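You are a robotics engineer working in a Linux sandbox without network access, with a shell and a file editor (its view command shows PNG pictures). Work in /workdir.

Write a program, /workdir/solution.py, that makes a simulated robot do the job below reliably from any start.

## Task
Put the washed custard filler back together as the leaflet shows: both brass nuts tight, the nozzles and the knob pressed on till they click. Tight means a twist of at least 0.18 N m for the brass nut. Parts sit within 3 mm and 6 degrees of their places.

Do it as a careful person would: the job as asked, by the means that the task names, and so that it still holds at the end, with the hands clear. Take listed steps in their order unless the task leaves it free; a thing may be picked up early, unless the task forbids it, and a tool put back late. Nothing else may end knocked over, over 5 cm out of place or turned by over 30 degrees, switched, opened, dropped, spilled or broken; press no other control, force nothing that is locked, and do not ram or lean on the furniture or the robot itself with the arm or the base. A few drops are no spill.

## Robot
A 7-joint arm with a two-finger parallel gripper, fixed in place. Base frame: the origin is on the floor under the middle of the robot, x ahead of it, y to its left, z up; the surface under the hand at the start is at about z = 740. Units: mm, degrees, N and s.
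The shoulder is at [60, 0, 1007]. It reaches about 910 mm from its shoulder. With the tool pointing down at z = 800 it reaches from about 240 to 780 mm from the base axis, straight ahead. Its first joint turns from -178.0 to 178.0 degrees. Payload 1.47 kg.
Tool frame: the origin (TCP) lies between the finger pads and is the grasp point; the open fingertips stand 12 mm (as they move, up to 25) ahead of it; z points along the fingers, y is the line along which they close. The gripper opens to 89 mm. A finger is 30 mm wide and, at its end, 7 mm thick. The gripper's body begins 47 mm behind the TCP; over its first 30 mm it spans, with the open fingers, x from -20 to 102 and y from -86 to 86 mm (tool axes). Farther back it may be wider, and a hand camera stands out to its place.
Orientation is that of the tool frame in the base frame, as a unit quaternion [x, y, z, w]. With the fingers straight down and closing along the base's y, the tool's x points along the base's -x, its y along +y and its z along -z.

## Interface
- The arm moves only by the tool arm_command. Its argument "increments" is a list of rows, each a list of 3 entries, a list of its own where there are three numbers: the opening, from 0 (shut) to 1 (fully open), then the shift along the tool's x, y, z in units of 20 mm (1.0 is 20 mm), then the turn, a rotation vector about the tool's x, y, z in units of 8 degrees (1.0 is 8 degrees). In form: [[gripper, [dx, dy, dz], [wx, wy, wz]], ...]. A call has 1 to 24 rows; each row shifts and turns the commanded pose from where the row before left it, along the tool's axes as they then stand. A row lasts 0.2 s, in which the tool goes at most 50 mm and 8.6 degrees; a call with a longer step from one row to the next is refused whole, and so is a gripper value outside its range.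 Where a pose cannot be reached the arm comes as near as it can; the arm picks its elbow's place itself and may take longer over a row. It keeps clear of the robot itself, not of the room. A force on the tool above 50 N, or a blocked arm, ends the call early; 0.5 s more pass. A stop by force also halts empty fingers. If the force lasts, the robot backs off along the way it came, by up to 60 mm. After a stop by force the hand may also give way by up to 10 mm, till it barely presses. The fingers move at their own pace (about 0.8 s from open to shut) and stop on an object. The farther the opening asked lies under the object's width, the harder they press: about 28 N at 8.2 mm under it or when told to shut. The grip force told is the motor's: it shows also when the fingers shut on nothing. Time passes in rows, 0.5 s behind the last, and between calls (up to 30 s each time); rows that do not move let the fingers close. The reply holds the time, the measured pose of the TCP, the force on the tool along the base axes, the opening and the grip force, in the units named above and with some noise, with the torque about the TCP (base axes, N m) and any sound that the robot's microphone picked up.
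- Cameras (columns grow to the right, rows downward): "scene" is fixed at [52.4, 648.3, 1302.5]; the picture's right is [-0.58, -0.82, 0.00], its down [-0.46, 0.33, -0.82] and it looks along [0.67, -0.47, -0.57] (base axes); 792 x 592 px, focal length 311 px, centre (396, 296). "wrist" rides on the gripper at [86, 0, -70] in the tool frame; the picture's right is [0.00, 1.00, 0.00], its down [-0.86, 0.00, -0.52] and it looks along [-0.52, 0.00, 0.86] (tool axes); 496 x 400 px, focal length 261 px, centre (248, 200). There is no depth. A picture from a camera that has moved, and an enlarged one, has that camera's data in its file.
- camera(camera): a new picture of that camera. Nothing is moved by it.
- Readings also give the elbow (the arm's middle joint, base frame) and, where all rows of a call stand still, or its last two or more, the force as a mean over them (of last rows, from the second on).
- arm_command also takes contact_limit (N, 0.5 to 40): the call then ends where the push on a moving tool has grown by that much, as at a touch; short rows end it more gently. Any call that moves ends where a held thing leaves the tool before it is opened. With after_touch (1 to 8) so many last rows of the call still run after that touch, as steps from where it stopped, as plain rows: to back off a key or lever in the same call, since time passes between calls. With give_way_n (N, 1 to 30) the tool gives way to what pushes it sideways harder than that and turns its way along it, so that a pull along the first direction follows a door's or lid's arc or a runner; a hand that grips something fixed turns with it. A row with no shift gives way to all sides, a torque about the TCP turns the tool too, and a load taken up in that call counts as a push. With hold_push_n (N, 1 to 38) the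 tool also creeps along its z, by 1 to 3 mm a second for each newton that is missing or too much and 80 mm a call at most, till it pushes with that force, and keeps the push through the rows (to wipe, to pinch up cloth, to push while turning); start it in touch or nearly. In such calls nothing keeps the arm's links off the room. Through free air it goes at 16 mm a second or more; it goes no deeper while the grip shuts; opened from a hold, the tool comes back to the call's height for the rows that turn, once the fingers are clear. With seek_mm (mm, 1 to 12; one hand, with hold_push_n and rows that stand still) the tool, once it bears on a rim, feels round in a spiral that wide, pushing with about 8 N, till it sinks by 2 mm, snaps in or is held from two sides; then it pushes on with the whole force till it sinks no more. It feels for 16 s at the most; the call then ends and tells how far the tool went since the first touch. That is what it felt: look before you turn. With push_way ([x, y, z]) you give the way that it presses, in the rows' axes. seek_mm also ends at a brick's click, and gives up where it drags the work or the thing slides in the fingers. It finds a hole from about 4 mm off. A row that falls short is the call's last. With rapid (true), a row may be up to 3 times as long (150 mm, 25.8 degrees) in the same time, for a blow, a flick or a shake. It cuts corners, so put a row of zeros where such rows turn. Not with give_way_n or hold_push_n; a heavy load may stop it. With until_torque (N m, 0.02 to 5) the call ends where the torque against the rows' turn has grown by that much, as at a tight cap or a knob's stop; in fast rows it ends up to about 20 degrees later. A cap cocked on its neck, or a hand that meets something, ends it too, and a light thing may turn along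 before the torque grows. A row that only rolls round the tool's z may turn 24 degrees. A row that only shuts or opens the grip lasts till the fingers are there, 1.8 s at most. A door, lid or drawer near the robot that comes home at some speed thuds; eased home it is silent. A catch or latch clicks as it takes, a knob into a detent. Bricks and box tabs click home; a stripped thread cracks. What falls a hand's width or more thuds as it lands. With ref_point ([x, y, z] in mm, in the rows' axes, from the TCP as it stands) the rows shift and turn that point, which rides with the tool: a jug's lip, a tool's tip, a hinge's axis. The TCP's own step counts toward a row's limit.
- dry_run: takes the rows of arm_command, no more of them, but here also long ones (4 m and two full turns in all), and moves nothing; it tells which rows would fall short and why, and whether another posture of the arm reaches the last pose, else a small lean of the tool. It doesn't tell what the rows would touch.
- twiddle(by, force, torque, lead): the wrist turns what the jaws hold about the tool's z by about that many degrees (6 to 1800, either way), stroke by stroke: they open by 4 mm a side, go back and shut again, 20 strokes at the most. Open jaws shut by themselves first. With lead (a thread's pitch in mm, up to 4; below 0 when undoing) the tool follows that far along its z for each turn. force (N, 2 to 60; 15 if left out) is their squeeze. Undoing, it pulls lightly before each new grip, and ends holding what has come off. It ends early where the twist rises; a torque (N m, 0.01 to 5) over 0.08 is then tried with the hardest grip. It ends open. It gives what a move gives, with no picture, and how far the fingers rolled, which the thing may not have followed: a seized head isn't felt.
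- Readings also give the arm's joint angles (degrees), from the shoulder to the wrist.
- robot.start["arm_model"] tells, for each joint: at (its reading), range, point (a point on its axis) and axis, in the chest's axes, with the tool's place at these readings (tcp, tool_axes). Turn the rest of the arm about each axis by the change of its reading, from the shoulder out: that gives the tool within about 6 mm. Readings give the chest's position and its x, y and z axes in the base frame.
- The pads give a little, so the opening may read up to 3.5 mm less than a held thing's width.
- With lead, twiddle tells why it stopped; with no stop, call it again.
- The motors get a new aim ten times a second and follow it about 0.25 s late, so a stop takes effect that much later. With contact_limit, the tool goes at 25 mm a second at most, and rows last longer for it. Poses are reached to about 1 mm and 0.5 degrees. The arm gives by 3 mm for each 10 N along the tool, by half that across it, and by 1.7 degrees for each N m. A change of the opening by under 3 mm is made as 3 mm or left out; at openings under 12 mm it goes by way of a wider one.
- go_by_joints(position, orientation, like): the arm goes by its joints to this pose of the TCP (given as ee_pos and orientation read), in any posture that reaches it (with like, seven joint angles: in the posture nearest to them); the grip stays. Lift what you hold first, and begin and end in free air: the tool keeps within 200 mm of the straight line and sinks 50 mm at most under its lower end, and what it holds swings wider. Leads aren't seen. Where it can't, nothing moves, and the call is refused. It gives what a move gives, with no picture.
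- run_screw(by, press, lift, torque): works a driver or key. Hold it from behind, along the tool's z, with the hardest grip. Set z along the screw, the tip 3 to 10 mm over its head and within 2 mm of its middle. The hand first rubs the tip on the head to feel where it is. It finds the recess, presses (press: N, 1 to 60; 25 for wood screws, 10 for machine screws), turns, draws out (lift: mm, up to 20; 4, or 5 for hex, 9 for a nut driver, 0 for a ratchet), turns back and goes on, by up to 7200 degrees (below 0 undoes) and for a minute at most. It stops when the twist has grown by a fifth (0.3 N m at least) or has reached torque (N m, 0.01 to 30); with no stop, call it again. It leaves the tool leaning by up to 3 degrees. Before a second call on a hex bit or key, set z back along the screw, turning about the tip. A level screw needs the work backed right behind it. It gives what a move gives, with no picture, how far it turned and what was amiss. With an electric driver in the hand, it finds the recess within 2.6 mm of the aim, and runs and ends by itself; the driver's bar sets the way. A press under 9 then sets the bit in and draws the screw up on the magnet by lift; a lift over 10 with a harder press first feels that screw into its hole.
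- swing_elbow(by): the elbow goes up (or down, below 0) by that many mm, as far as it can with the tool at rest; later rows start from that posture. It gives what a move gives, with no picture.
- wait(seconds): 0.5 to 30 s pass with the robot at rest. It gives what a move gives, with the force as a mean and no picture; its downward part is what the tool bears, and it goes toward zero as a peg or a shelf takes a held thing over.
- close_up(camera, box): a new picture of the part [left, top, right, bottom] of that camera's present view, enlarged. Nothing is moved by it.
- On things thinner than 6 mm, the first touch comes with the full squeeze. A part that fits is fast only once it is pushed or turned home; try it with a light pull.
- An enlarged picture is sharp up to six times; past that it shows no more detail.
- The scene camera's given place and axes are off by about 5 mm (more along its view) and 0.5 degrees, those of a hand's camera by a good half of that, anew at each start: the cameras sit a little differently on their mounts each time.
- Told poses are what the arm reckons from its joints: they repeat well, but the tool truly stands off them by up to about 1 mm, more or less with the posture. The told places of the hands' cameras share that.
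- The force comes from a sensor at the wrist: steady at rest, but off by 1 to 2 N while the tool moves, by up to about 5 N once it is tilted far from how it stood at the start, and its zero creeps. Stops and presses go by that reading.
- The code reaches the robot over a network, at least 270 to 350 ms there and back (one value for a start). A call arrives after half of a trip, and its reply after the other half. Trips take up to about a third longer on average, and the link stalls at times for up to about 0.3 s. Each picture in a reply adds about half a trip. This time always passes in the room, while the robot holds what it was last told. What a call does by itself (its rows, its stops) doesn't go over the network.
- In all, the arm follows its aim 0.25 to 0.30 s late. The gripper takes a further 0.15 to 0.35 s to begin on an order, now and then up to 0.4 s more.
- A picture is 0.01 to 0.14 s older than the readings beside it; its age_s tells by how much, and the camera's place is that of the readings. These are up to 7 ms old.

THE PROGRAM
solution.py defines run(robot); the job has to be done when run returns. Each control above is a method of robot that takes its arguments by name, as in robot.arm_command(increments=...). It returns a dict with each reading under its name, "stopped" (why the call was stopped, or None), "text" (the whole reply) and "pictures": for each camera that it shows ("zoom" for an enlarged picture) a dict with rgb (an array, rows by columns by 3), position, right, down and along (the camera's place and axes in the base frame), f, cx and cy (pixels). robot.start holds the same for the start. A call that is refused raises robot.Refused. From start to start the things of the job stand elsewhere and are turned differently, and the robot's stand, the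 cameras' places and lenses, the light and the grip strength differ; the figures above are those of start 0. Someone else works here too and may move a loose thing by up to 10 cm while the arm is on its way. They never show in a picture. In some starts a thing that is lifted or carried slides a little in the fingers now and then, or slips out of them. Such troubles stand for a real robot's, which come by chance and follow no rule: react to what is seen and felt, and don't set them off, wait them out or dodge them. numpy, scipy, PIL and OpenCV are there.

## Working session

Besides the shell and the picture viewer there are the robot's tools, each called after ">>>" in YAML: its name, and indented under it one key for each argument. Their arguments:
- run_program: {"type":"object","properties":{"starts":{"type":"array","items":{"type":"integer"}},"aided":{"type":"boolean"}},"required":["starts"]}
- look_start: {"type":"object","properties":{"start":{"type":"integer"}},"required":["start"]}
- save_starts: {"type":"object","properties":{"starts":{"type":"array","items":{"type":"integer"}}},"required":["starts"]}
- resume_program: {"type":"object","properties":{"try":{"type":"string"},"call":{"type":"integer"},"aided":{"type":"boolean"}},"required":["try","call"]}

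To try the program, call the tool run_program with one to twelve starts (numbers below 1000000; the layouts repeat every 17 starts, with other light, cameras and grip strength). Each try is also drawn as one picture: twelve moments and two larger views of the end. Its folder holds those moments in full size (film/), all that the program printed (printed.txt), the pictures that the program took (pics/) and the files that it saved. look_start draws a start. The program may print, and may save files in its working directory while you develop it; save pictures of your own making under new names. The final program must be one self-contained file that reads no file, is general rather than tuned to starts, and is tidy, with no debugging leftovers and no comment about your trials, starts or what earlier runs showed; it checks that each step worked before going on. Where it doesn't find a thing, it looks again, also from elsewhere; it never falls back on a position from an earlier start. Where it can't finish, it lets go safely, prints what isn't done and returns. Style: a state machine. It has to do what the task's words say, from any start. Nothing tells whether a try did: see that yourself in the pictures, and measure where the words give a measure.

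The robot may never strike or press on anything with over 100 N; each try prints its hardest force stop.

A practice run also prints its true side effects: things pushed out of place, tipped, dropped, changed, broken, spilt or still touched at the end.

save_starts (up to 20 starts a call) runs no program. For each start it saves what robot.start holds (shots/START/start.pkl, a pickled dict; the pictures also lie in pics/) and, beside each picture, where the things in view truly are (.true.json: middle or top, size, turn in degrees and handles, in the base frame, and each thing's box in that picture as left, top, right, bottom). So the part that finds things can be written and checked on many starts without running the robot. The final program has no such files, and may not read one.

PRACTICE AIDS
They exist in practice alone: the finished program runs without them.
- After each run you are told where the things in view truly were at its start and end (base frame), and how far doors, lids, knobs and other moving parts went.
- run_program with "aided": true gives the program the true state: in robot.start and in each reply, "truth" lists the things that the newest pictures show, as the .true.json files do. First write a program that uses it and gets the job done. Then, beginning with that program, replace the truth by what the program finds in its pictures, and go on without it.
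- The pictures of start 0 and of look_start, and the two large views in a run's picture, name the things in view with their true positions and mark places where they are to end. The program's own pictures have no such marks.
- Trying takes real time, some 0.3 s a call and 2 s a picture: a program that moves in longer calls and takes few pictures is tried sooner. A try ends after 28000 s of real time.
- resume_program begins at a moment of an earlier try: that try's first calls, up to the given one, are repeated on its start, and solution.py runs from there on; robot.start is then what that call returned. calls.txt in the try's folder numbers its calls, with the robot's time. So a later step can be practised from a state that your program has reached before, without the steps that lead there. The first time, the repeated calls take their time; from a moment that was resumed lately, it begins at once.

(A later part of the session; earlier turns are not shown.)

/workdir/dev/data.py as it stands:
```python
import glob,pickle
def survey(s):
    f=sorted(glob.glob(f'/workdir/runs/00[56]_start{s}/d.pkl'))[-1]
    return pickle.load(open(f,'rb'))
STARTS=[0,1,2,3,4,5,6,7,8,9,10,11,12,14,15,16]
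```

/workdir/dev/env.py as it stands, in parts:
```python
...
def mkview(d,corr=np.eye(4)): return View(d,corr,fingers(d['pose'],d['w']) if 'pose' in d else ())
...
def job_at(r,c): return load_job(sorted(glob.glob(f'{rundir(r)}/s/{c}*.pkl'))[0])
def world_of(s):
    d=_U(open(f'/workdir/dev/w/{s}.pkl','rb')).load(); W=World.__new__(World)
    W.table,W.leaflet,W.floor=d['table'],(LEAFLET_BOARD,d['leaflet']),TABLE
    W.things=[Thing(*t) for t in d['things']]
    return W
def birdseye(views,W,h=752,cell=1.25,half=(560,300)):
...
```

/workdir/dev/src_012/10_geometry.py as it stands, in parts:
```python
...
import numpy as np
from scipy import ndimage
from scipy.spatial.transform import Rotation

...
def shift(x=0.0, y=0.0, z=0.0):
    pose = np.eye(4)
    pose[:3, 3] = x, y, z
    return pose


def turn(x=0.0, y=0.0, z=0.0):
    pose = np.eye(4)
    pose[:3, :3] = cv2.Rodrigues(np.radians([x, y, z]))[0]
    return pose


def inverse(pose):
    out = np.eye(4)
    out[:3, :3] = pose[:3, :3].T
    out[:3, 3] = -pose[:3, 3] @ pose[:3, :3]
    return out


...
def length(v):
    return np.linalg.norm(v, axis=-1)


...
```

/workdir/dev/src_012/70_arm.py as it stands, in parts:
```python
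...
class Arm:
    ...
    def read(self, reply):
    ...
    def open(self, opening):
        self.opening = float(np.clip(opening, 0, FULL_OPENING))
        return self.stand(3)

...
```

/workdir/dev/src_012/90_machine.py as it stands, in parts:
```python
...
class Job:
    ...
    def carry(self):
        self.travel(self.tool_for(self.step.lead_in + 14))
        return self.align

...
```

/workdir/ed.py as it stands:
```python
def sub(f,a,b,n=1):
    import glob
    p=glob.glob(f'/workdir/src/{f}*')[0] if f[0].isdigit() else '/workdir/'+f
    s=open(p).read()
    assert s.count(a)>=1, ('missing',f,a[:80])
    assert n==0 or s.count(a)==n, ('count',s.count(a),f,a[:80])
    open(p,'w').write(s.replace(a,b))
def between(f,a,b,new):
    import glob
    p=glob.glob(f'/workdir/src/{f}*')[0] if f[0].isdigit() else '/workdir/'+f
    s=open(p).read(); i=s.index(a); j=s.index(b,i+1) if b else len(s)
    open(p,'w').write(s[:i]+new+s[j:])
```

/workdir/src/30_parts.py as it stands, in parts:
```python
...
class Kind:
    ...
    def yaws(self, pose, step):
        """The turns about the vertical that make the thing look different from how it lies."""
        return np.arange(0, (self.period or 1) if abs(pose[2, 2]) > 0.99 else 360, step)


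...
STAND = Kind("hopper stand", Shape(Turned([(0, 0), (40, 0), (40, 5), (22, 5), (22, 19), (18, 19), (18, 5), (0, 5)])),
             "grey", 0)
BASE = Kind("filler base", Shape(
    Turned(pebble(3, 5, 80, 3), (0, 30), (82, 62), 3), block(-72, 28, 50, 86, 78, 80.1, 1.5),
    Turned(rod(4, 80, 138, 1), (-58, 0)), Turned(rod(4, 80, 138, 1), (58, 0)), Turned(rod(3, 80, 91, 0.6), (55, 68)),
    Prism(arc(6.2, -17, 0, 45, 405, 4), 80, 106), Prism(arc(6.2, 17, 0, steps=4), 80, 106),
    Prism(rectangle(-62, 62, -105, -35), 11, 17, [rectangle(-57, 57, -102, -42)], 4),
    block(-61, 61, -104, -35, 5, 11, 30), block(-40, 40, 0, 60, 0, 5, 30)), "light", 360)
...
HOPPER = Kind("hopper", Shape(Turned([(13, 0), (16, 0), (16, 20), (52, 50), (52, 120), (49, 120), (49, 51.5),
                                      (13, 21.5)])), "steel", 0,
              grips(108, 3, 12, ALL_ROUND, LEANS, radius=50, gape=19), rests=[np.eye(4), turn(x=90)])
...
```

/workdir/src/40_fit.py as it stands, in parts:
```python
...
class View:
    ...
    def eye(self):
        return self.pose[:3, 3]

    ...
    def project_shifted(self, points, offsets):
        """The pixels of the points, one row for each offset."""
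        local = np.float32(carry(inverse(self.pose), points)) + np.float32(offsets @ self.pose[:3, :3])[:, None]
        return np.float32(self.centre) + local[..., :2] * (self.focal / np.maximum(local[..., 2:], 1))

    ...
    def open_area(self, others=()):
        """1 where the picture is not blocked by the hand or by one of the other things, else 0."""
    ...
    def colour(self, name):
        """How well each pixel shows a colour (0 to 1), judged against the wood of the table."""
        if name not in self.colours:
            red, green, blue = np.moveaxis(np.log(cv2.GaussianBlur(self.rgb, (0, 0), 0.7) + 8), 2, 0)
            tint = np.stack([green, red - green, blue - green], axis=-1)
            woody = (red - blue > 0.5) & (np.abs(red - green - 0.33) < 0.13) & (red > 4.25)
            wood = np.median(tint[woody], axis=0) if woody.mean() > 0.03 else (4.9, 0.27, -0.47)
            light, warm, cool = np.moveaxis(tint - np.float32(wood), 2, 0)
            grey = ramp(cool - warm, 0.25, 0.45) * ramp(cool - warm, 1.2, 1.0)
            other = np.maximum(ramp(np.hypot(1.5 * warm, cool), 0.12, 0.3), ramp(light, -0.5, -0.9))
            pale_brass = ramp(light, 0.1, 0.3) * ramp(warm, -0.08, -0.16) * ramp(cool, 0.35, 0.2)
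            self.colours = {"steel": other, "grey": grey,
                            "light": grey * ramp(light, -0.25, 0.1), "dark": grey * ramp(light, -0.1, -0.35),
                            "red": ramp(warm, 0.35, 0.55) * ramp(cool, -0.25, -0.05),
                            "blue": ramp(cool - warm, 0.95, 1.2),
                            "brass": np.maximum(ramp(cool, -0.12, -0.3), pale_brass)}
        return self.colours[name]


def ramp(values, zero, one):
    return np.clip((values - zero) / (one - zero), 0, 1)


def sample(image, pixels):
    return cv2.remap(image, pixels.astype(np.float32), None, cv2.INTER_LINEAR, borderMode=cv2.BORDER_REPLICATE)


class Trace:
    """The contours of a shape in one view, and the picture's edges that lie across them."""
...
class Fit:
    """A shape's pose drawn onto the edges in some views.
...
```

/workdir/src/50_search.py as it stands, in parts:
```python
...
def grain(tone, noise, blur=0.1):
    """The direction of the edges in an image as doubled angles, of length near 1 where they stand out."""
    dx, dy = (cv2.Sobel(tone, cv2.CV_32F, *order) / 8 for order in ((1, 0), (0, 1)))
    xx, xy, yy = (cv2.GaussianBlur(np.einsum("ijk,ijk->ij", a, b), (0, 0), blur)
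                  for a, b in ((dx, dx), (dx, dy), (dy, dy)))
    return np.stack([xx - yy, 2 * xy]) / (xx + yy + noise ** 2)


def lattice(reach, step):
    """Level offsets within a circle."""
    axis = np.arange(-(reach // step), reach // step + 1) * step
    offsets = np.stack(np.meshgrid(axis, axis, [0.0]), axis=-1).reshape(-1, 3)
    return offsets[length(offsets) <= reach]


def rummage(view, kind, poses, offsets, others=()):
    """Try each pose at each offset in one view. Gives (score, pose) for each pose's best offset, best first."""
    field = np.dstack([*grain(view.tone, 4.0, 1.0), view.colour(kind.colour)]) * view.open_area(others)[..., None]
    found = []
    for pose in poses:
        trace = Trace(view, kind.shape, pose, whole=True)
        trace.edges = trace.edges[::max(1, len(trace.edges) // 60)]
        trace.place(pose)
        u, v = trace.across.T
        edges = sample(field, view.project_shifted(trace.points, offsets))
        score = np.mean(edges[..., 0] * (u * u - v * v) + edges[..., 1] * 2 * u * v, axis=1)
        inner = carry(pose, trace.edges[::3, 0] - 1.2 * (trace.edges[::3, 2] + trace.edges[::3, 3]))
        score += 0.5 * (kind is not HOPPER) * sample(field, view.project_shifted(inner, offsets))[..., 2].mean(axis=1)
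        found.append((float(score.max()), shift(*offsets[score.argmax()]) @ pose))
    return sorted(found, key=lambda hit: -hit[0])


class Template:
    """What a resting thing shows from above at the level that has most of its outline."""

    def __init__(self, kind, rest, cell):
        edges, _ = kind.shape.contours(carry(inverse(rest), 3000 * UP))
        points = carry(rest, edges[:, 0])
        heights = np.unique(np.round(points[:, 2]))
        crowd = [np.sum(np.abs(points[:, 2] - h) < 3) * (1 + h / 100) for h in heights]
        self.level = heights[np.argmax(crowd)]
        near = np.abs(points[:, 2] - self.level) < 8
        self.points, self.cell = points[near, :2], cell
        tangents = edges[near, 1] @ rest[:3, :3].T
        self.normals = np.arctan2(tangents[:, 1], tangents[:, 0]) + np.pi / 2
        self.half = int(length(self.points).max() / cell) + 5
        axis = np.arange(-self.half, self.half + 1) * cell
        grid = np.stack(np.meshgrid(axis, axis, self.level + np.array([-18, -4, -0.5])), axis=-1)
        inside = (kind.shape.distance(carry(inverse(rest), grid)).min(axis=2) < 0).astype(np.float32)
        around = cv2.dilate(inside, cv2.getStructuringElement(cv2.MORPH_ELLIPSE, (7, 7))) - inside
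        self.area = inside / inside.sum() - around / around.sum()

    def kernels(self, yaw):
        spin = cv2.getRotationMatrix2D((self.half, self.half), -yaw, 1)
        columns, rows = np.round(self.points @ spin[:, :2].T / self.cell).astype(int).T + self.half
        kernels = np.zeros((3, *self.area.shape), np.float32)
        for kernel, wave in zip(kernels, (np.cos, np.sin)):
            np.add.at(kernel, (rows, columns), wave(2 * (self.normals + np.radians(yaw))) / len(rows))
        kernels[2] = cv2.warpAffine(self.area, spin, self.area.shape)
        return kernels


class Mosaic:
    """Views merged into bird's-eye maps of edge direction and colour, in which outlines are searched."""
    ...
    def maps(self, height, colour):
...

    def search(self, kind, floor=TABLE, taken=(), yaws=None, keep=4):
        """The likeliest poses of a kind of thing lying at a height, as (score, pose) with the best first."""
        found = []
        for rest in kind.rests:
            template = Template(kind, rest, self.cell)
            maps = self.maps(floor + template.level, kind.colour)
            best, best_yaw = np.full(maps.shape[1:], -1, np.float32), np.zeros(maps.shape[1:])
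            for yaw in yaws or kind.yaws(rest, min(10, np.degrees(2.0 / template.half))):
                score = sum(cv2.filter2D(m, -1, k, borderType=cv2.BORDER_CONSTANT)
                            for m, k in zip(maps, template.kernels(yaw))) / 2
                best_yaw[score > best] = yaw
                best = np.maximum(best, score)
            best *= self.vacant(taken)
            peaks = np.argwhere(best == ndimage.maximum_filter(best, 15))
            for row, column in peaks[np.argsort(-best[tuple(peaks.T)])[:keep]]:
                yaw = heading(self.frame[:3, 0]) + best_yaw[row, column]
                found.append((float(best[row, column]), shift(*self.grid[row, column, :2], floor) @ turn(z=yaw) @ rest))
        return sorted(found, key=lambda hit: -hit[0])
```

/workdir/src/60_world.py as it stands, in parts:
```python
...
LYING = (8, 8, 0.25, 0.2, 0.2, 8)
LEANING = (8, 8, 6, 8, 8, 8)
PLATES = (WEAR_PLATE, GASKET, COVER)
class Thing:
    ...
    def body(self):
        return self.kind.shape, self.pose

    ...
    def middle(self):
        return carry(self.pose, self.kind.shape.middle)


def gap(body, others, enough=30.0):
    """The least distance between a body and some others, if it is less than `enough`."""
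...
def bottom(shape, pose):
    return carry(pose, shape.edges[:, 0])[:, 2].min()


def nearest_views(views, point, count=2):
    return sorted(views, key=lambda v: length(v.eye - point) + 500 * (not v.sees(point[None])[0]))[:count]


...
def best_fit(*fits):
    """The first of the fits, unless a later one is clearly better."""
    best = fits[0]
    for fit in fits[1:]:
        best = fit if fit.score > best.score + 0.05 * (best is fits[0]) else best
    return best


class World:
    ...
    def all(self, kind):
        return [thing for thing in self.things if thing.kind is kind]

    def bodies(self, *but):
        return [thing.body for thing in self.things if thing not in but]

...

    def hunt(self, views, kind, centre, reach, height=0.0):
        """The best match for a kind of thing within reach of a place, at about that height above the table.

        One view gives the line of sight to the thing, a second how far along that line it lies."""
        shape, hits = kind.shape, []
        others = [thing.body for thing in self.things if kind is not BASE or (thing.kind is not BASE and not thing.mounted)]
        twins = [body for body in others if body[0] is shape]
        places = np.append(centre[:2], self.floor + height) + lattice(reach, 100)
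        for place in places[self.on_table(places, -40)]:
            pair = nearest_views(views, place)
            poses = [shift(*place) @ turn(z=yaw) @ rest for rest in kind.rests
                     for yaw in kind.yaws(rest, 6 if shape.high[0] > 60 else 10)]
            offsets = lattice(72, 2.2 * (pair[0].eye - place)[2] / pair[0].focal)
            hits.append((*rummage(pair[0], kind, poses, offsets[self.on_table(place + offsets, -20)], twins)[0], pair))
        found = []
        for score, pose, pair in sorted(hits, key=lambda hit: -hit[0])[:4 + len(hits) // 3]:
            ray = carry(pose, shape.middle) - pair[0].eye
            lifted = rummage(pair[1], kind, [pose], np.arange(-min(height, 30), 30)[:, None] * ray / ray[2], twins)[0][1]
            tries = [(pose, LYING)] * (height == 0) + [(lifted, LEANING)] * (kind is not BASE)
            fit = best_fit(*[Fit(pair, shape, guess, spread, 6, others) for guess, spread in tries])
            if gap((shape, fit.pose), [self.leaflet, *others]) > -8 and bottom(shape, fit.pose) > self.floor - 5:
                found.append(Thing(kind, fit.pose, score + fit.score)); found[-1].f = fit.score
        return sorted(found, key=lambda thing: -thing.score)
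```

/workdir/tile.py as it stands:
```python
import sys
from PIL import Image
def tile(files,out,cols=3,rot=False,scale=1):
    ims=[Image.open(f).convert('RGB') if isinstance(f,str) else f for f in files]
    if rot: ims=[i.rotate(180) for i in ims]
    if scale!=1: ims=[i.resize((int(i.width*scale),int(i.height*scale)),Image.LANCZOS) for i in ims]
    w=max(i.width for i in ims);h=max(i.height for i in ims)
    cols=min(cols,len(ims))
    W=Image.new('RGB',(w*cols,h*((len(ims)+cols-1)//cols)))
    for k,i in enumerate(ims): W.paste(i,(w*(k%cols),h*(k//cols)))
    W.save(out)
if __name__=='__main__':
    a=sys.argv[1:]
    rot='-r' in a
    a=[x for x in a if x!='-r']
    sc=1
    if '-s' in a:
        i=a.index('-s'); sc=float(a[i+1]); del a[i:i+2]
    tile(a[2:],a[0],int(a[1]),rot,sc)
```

View /tmp/a.png

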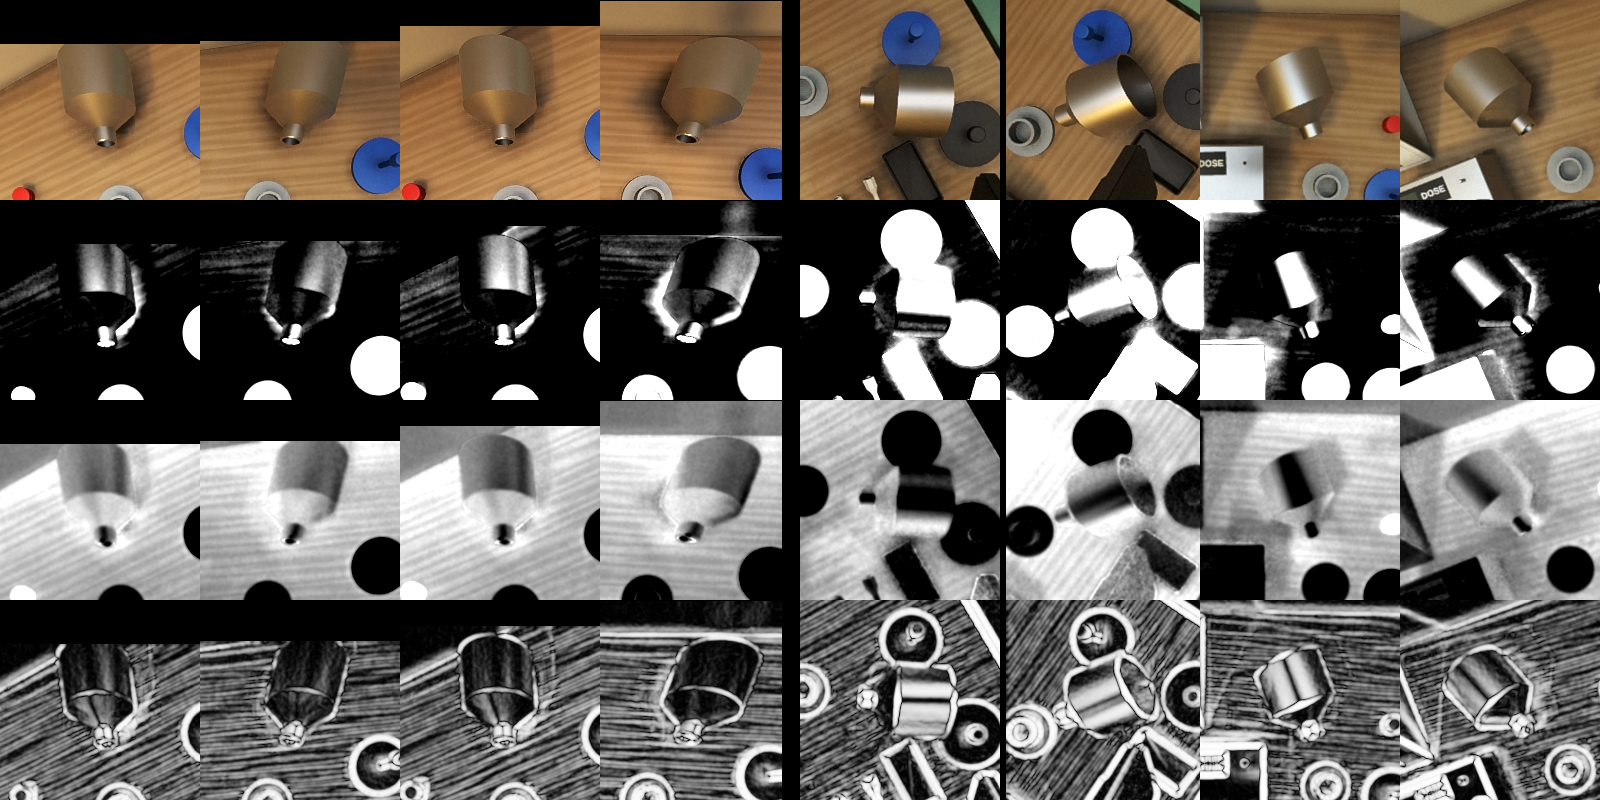

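```bash
cd /workdir && cat > /tmp/e.py <<'E'
from ed import *
between('50',"def rummage(","class Template",'''def rummage(views, kind, poses, offsets, others=()):
    """Try each pose at each offset. Gives (score, pose) for each pose's best offset, with the best first."""
    scores = np.zeros((len(poses), len(offsets)))
    for view in views:
        field = np.dstack([*grain(view.tone, 4.0, 1.0), view.colour(kind.colour)]) * view.open_area(others)[..., None]
        for score, pose in zip(scores, poses):
            trace = Trace(view, kind.shape, pose, whole=True)
            trace.edges = trace.edges[::max(1, len(trace.edges) // 60)]
            trace.place(pose)
            u, v = trace.across.T
            edges = sample(field, view.project_shifted(trace.points, offsets))
            inner = carry(pose, trace.edges[::3, 0] - 1.2 * (trace.edges[::3, 2] + trace.edges[::3, 3]))
            score += np.mean(edges[..., 0] * (u * u - v * v) + edges[..., 1] * 2 * u * v, axis=1)
            score += 0.3 * sample(field, view.project_shifted(inner, offsets))[..., 2].mean(axis=1)
    found = [(score.max() / len(views), shift(*offsets[score.argmax()]) @ pose) for score, pose in zip(scores, poses)]
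    return sorted(found, key=lambda hit: -hit[0])


''')
sub('50',"    def search(self, kind",'''    def patches(self, kind, floor, keep=5):
        """The places that show most of a kind's colour."""
        colour = self.maps(floor + kind.shape.middle[2], kind.colour)[2]
        return self.grid[peaks(ndimage.gaussian_filter(colour, kind.shape.radius / 3 / self.cell, mode="constant"), keep)]

    def search(self, kind''')
sub('50','''            peaks = np.argwhere(best == ndimage.maximum_filter(best, 15))
            for row, column in peaks[np.argsort(-best[tuple(peaks.T)])[:keep]]:''','''            for row, column in zip(*peaks(best, keep)):''')
sub('50',"def lattice(",'''def peaks(scores, keep):
    """The rows and the columns of the highest local maxima."""
    found = np.argwhere(scores == ndimage.maximum_filter(scores, 15))
    return tuple(found[np.argsort(-scores[tuple(found.T)])[:keep]].T)


def lattice(''')
sub('40','''            other = np.maximum(ramp(np.hypot(1.5 * warm, cool), 0.12, 0.3), ramp(light, -0.5, -0.9))
''','''            steel = np.maximum(ramp(warm, -0.04, -0.14), ramp(light, -0.5, -0.9))
''')
sub('40','''"steel": other,''','''"steel": steel,''')
between('60',"    def hunt(",None,'''    def unexplained(self, views, kind):
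        """Places on the table that show a kind's colour though no known thing lies there."""
        return Mosaic(views, self.table, (500, 260), 4, [self.leaflet, *self.bodies()]).patches(kind, self.floor)

    def hunt(self, views, kind, places, heights=(0,)):
        """The best match for a kind of thing near one of the places, at one of the heights above the table."""
        shape, found = kind.shape, []
        others = [thing.body for thing in self.things if kind is not BASE or not (thing.kind is BASE or thing.mounted)]
        twins = [body for body in others if body[0] is shape]
        for place in places:
            pair = nearest_views(views, place)
            offsets = lattice(72, 1.8 * (pair[0].eye[2] - self.floor) / pair[0].focal)
            for height in heights:
                poses = [shift(*place[:2], self.floor + height) @ turn(z=yaw) @ rest for rest in kind.rests
                         for yaw in kind.yaws(rest, min(10, 360 / shape.radius))]
                score, pose = rummage(pair, kind, poses, offsets, twins)[0]
                spreads = [LYING] * (height == 0) + [LEANING] * (kind is not BASE)
                fit = best_fit(*[Fit(pair, shape, pose, spread, 6, others) for spread in spreads])
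                if gap((shape, fit.pose), [self.leaflet, *others]) > -8 and bottom(shape, fit.pose) > self.floor - 5:
                    found.append(Thing(kind, fit.pose, score + fit.score)); found[-1].f = fit.score
        return sorted(found, key=lambda thing: -thing.score)


''')
E
PYTHONPATH=. python3 /tmp/e.py; cat > /tmp/t.py <<'E'
exec(open('/workdir/dev/env.py').read())
def case(s):
    if s==25:
        j=job_at('012_start25','*_choose'); W=j.world; V=j.views; h=world_of(8).all(HOPPER)[0]
    else:
        W=world_of(s); T,D=survey(s); V=[mkview(d) for d in D if d['tag']=='survey']
        h=W.all(HOPPER)[0]; W.things.remove(h)
    return W,V,h
if sys.argv[1]=='a':
  for s in (25,8,9,16,6,4):
    W,V,h=case(s); t0=time.time(); P=W.unexplained(V,HOPPER)
    print(s,length((P-h.middle)[:,:2]).round(),[f'{t.score:.2f}/{t.f:.2f}/{length(t.middle-h.middle):.0f}' for t in W.hunt(V,HOPPER,P)],round(time.time()-t0))
else:
  for r in ('012_start13',):
    j=job_at(r,'3?_choose'); W=j.world
    for h in list(W.things):
        if h.kind is STAND: continue
        t0=time.time()
        W.things.remove(h); P=W.unexplained(j.views,h.kind)
        print(h.kind.name,length((P-h.middle)[:,:2]).round(),[f'{t.score:.2f}/{t.f:.2f}/{length(t.middle-h.middle):.0f}' for t in W.hunt(j.views,h.kind,P)],round(time.time()-t0))
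        W.things.append(h)
E
python3 /tmp/t.py a > /tmp/s1.txt 2>&1 & python3 /tmp/t.py b | tr -d "',"; wait; cat /tmp/s1.txt | tr -d "',"
```

```text
filler base [  3. 361. 466. 504. 505.] [1.61/0.63/1 0.52/0.18/407 0.46/0.17/564 0.44/0.11/400 0.41/0.13/506] 15
pump housing [ 48.  50. 694. 698. 702.] [1.54/0.68/13 1.50/0.65/0 0.34/0.20/688 0.29/0.14/683 0.28/0.15/686] 7
pump gasket [ 54.  47. 874. 878. 882.] [1.77/0.77/0 1.74/0.77/0 0.44/0.23/860 0.44/0.23/860 0.43/0.23/860] 3
follower plate [  6. 249. 250. 250. 251.] [1.74/0.82/1 0.30/0.24/316 0.19/0.13/226 0.18/0.13/248 0.18/0.12/248] 1
wear plate [ 11. 203. 876. 507. 246.] [1.77/0.79/0 1.10/0.54/162 0.81/0.26/920 0.62/0.15/432 0.58/0.18/249] 3
hopper lid [  2. 952. 375. 929. 879.] [1.90/0.83/0 0.79/0.23/841 0.53/0.20/886 0.51/0.16/896 0.28/0.09/377] 1
pump cover [ 11. 946. 928. 507. 295.] [1.54/0.56/5 0.49/0.10/889 0.41/0.12/979 0.40/0.16/468] 3
drip tray [  2. 383. 809. 640. 786.] [1.66/0.67/702 0.83/0.23/751 0.64/0.18/739] 3
dose knob [  3. 434. 436. 439. 441.] [1.96/0.82/0 0.34/0.29/422 0.31/0.23/423 0.31/0.27/423 0.31/0.23/423] 0
hopper [ 32. 585. 689. 193. 665.] [1.75/0.71/1 0.88/0.27/593 0.73/0.24/620 0.63/0.14/624] 9
lobe rotor [320. 396.   2. 314. 346.] [1.44/0.62/0 1.28/0.67/294 0.72/0.15/304 0.71/0.20/254] 1
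lobe rotor [235. 302.   1. 245. 277.] [1.42/0.58/0 1.28/0.67/218 0.72/0.15/230 0.71/0.20/171] 1
brass nut [  2. 323. 522. 487. 629.] [1.65/0.63/0 0.49/0.26/252 0.46/0.10/497 0.37/0.10/510 0.26/0.11/616] 1
brass nut [572.  11. 842. 816. 374.] [1.37/0.64/1 0.49/0.26/519 0.46/0.10/830 0.37/0.10/840] 1
filling nozzle [541. 557.  17. 679. 693.] [1.28/0.57/4 0.99/0.31/578 0.97/0.32/536 0.70/0.17/622 0.66/0.17/693] 3
filling nozzle [517. 561.  23. 665. 693.] [1.25/0.59/3 0.99/0.31/584 0.97/0.32/510 0.70/0.17/625 0.66/0.17/670] 3
25 [707. 671. 518. 463. 749.] [0.80/0.31/821 0.70/0.20/703 0.69/0.22/670 0.58/0.19/484 0.58/0.17/487] 12
8 [ 54. 257. 676. 699. 750.] [1.25/0.58/0 0.80/0.25/821 0.77/0.25/689 0.72/0.24/687] 12
9 [ 42. 681. 687. 446. 216.] [1.29/0.55/0 0.89/0.36/691 0.89/0.36/691 0.78/0.28/269] 10
16 [568. 550.  29. 612. 176.] [0.77/0.21/556 0.76/0.22/685 0.76/0.21/556] 9
6 [582.  41. 214. 302. 631.] [1.35/0.62/12 0.76/0.29/608 0.68/0.22/593 0.54/0.18/367] 10
4 [573.  24. 314. 594. 309.] [1.57/0.52/7 0.84/0.41/583 0.83/0.31/582 0.77/0.27/370] 10
```

```bash
cd /workdir && cat > /tmp/e.py <<'E'
from ed import *
between('50',"def peaks(","def lattice(",'''def peaks(scores, keep, apart):
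    """The rows and the columns of the highest scores that lie so many cells apart."""
    scores, found = scores.copy(), []
    for _ in range(keep):
        row, column = np.unravel_index(scores.argmax(), scores.shape)
        scores[max(0, row - apart):row + apart, max(0, column - apart):column + apart] = -np.inf
        found.append((row, column))
    return tuple(np.transpose(found))


''')
between('50',"    def patches(","    def search(",'''    def patches(self, kind, floor):
        """The places that show most of a kind's colour."""
        colour = self.maps(floor, kind.colour)[2]
        blurred = cv2.GaussianBlur(colour, (0, 0), kind.shape.radius / 3 / self.cell, borderType=cv2.BORDER_CONSTANT)
        return self.grid[peaks(blurred, 6, 15)]

''')
sub('50',"peaks(best, keep)","peaks(best, keep, 8)")
sub('10',"from scipy import ndimage\n","")
sub('60',"(500, 260), 4","(488, 264), 4")
between('60',"                score, pose = rummage(pair",None,'''                score, pose = rummage(pair, kind, poses, offsets, twins if height else others)[0]
                spreads = [LYING] * (height == 0) + [LEANING] * (kind is not BASE)
                fits = [Fit(pair, shape, pose, spread, 6, others) for spread in spreads]
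                fits = [fit for fit in fits if bottom(shape, fit.pose) > self.floor - 4
                        and gap((shape, fit.pose), [self.leaflet, *others]) > -3]
                if fits:
                    fit = best_fit(*fits)
                    found.append(Thing(kind, fit.pose, score + fit.score)); found[-1].f = fit.score
        return sorted(found, key=lambda thing: -thing.score)


''')
E
PYTHONPATH=. python3 /tmp/e.py; python3 /tmp/t.py a > /tmp/s1.txt 2>&1 & python3 /tmp/t.py b | tr -d "',"; wait; cat /tmp/s1.txt | tr -d "',"
```

```text
filler base [ 3. 58. 66. 58. 67. 85.] [1.59/0.63/1 1.53/0.61/0 1.53/0.63/1 1.51/0.63/1 1.45/0.62/1 0.87/0.35/9] 22
pump housing [ 49.  50.  67.  87.  48. 107.] [1.55/0.65/0 1.54/0.68/13 1.53/0.68/13 1.52/0.65/0 1.26/0.64/13 0.82/0.36/36] 8
pump gasket [54. 47. 60. 81. 55. 89.] [1.74/0.77/0 1.73/0.77/0 1.69/0.77/0 1.47/0.75/1 1.38/0.77/0 0.82/0.42/34] 3
follower plate [ 3. 63. 62. 62. 61. 88.] [1.87/0.78/4 1.83/0.76/0 1.80/0.76/0 1.71/0.82/1 1.70/0.82/1 0.45/0.08/23] 1
wear plate [ 15.  68.  58. 203.  50.  75.] [1.78/0.79/0 1.78/0.79/0 1.75/0.79/0 1.74/0.79/0 1.21/0.48/16] 4
hopper lid [  3.  60.  63.  61.  64. 792.] [1.97/0.86/0 1.94/0.86/0 1.92/0.83/0 1.92/0.84/0 1.91/0.83/0] 1
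pump cover [11. 54. 71. 65. 59. 96.] [1.55/0.58/4 1.52/0.58/4 1.51/0.58/4 1.49/0.56/5 1.47/0.58/4 0.69/0.23/63] 4
drip tray [  6.  60.  67.  62.  62. 647.] [1.76/0.74/1 1.74/0.71/0 1.74/0.71/0 1.73/0.74/1 1.73/0.71/0] 4
dose knob [  3. 636. 578. 521. 465. 409.] [1.96/0.82/0 0.69/0.26/620 0.67/0.28/625 0.51/0.19/566 0.41/0.15/397 0.38/0.17/429] 1
hopper [ 37.  78.  43.  95. 548. 602.] [1.74/0.71/1 1.71/0.69/0 1.42/0.69/0 0.69/0.18/44 0.53/0.28/585] 14
lobe rotor [316. 404. 451.   6. 376. 327.] [1.40/0.62/0 0.50/0.17/370] 1
lobe rotor [231. 310. 358.   1. 293. 233.] [1.42/0.58/0 0.50/0.17/277] 2
brass nut [  2. 327.  67. 129. 500. 569.] [1.67/0.64/0 1.62/0.66/1 0.60/0.22/91 0.50/0.31/486 0.47/0.37/322] 1
brass nut [575.   7. 373. 456. 202. 347.] [1.42/0.59/0 0.60/0.22/400 0.56/0.22/399 0.50/0.31/195 0.47/0.37/569] 1
filling nozzle [561. 597. 537.  21. 659. 625.] [1.30/0.57/4 0.98/0.33/538 0.94/0.27/599 0.91/0.28/622 0.76/0.17/693 0.72/0.23/538] 4
filling nozzle [537. 601. 543.  20. 659. 599.] [1.26/0.59/3 0.98/0.33/541 0.94/0.27/603 0.91/0.28/624 0.76/0.17/666 0.72/0.23/517] 4
25 [722. 670. 526. 453. 782. 676.] [0.71/0.26/706 0.70/0.24/744 0.60/0.20/794 0.58/0.16/471 0.57/0.17/490 0.43/0.12/702] 13
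8 [ 84. 706. 672.  19.  53. 274.] [1.22/0.58/0 1.20/0.58/0 0.98/0.43/50 0.54/0.14/754] 13
9 [ 39. 685. 700.  33.  99.  71.] [1.13/0.55/0 1.10/0.55/0 1.08/0.55/0 0.56/0.17/765 0.52/0.17/52] 12
16 [ 44. 539. 575.  23.  77.  71.] [0.98/0.45/0 0.97/0.45/0 0.94/0.45/0 0.54/0.14/605 0.53/0.14/602 0.51/0.15/39] 12
6 [583.  75. 118.  72. 652. 525.] [1.34/0.62/12 1.29/0.62/11 0.54/0.19/94 0.35/0.12/688] 11
4 [576.  16.  80.  63.  45. 517.] [1.57/0.52/7 1.53/0.53/7 1.52/0.53/7 1.26/0.53/7 0.57/0.13/626] 11
```

```bash
cd /workdir && cat > /tmp/e.py <<'E'
from ed import *
sub('50',"peaks(blurred, 6, 15)","peaks(blurred, 7, int((50 + kind.shape.radius / 2) / self.cell))")
E
PYTHONPATH=. python3 /tmp/e.py; sed -i "s/'\*_choose'/'3?_choose'/" /tmp/t.py; python3 /tmp/t.py a | tr -d "',"; python3 - <<'E'
exec(open('/workdir/dev/env.py').read())
j=job_at('012_start25','3?_choose'); W=j.world
M=Mosaic(j.views, W.table, (488, 264), 4, [W.leaflet, *W.bodies()])
a=Image.fromarray((255*M.maps(740,'steel')[2][::-1]).astype('u1')).resize((700,380))
tile([a,birdseye(j.views,W,cell=1.5)],'/tmp/a.png',2)
E
```

```text
25 [676. 705.  73.  36. 279.  70. 631.] [0.90/0.46/3 0.87/0.46/3 0.73/0.31/701 0.69/0.34/47 0.47/0.22/711 0.47/0.14/683] 12
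8 [ 84. 706. 672.  23. 274.  81. 161.] [1.19/0.58/0 0.98/0.43/50 0.96/0.43/50 0.54/0.14/754 0.34/0.12/117] 12
9 [ 39. 685. 700.  62. 218. 127. 338.] [1.13/0.55/0 0.98/0.55/1 0.56/0.17/765 0.45/0.11/189 0.33/0.16/150] 12
16 [ 44. 539. 575.  56. 132. 201. 144.] [0.98/0.45/0 0.97/0.45/0 0.54/0.14/605 0.53/0.14/602] 13
6 [583.  75. 141. 652.  91.  25. 682.] [1.33/0.62/12 1.29/0.62/11 0.62/0.21/73 0.51/0.16/95 0.35/0.12/688] 12
4 [576.  16. 596. 100.  73. 108. 335.] [1.52/0.53/7 1.50/0.53/7 0.73/0.39/638 0.60/0.13/37 0.57/0.13/626 0.53/0.16/42] 14
```

View /tmp/a.png

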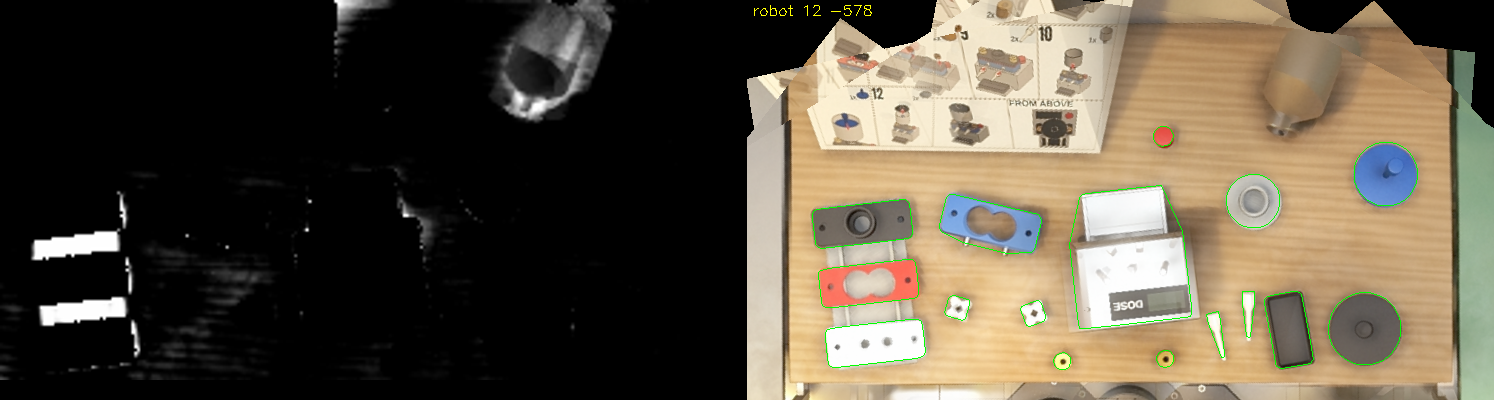

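```bash
cd /workdir && grep -h twiddle runs/010_start0/log.txt | cut -c1-420; python3 - <<'E'
exec(open('/workdir/dev/env.py').read())
W=world_of(0)
for t in W.things:
    if t.kind in PLATES: print(t.kind.name,carry(inverse(W.table),t.middle))
E
```

```text
   #230 t436.4 twiddle[0] {'by': 1800, 'force': 20, 'torque': 0.3, 'lead': 2} p[507.3, 77.4, 895.5] F[0.11, -0.36, 0.16] T[0.03, 0.01, 0.01] w38.4 g0.1 J7 146.4 :: fingers rolled: 1050.0 | strokes: 7
   #232 t499.0 twiddle[0] {'by': 1800, 'force': 20, 'torque': 0.3, 'lead': 2} p[507.3, 77.5, 893.1] F[0.1, -0.44, 0.11] T[0.04, 0.0, -0.01] w38.4 g0.0 J7 155.9 :: fingers rolled: 910.0 | strokes: 6
   #234 t546.0 twiddle[0] {'by': 1800, 'force': 20, 'torque': 0.3, 'lead': 2} p[507.1, 77.2, 892.0] F[0.08, -0.11, 0.15] T[0.0, 0.01, 0.0] w38.8 g0.1 J7 -42.8 :: fingers rolled: 207.0 | strokes: 5 | stopped: the twist at the wrist rose to the torque asked for
   #258 t640.2 twiddle[0] {'by': 1800, 'force': 20, 'torque': 0.3, 'lead': 2} p[503.5, -38.7, 892.9] F[0.19, -0.05, 0.2] T[0.0, 0.0, 0.01] w38.4 g0.0 J7 152.5 :: fingers rolled: 1040.0 | strokes: 7
   #260 t703.5 twiddle[0] {'by': 1800, 'force': 20, 'torque': 0.3, 'lead': 2} p[503.4, -38.9, 889.5] F[-0.13, -0.34, 0.33] T[0.03, -0.02, 0.01] w38.4 g0.1 J7 153.2 :: fingers rolled: 900.0 | strokes: 6
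   #262 t739.2 twiddle[0] {'by': 1800, 'force': 20, 'torque': 0.3, 'lead': 2} p[503.9, -38.8, 889.0] F[-0.11, -0.51, 0.2] T[0.06, -0.02, 0.0] w38.4 g0.0 J7 -27.7 :: fingers rolled: 232.0 | strokes: 4 | stopped: the twist at the wrist rose to the torque asked for
pump gasket [-375.95  -93.55   15.22]
wear plate [-380.75 -183.57   18.62]
pump cover [-371.     -3.31   26.03]
```

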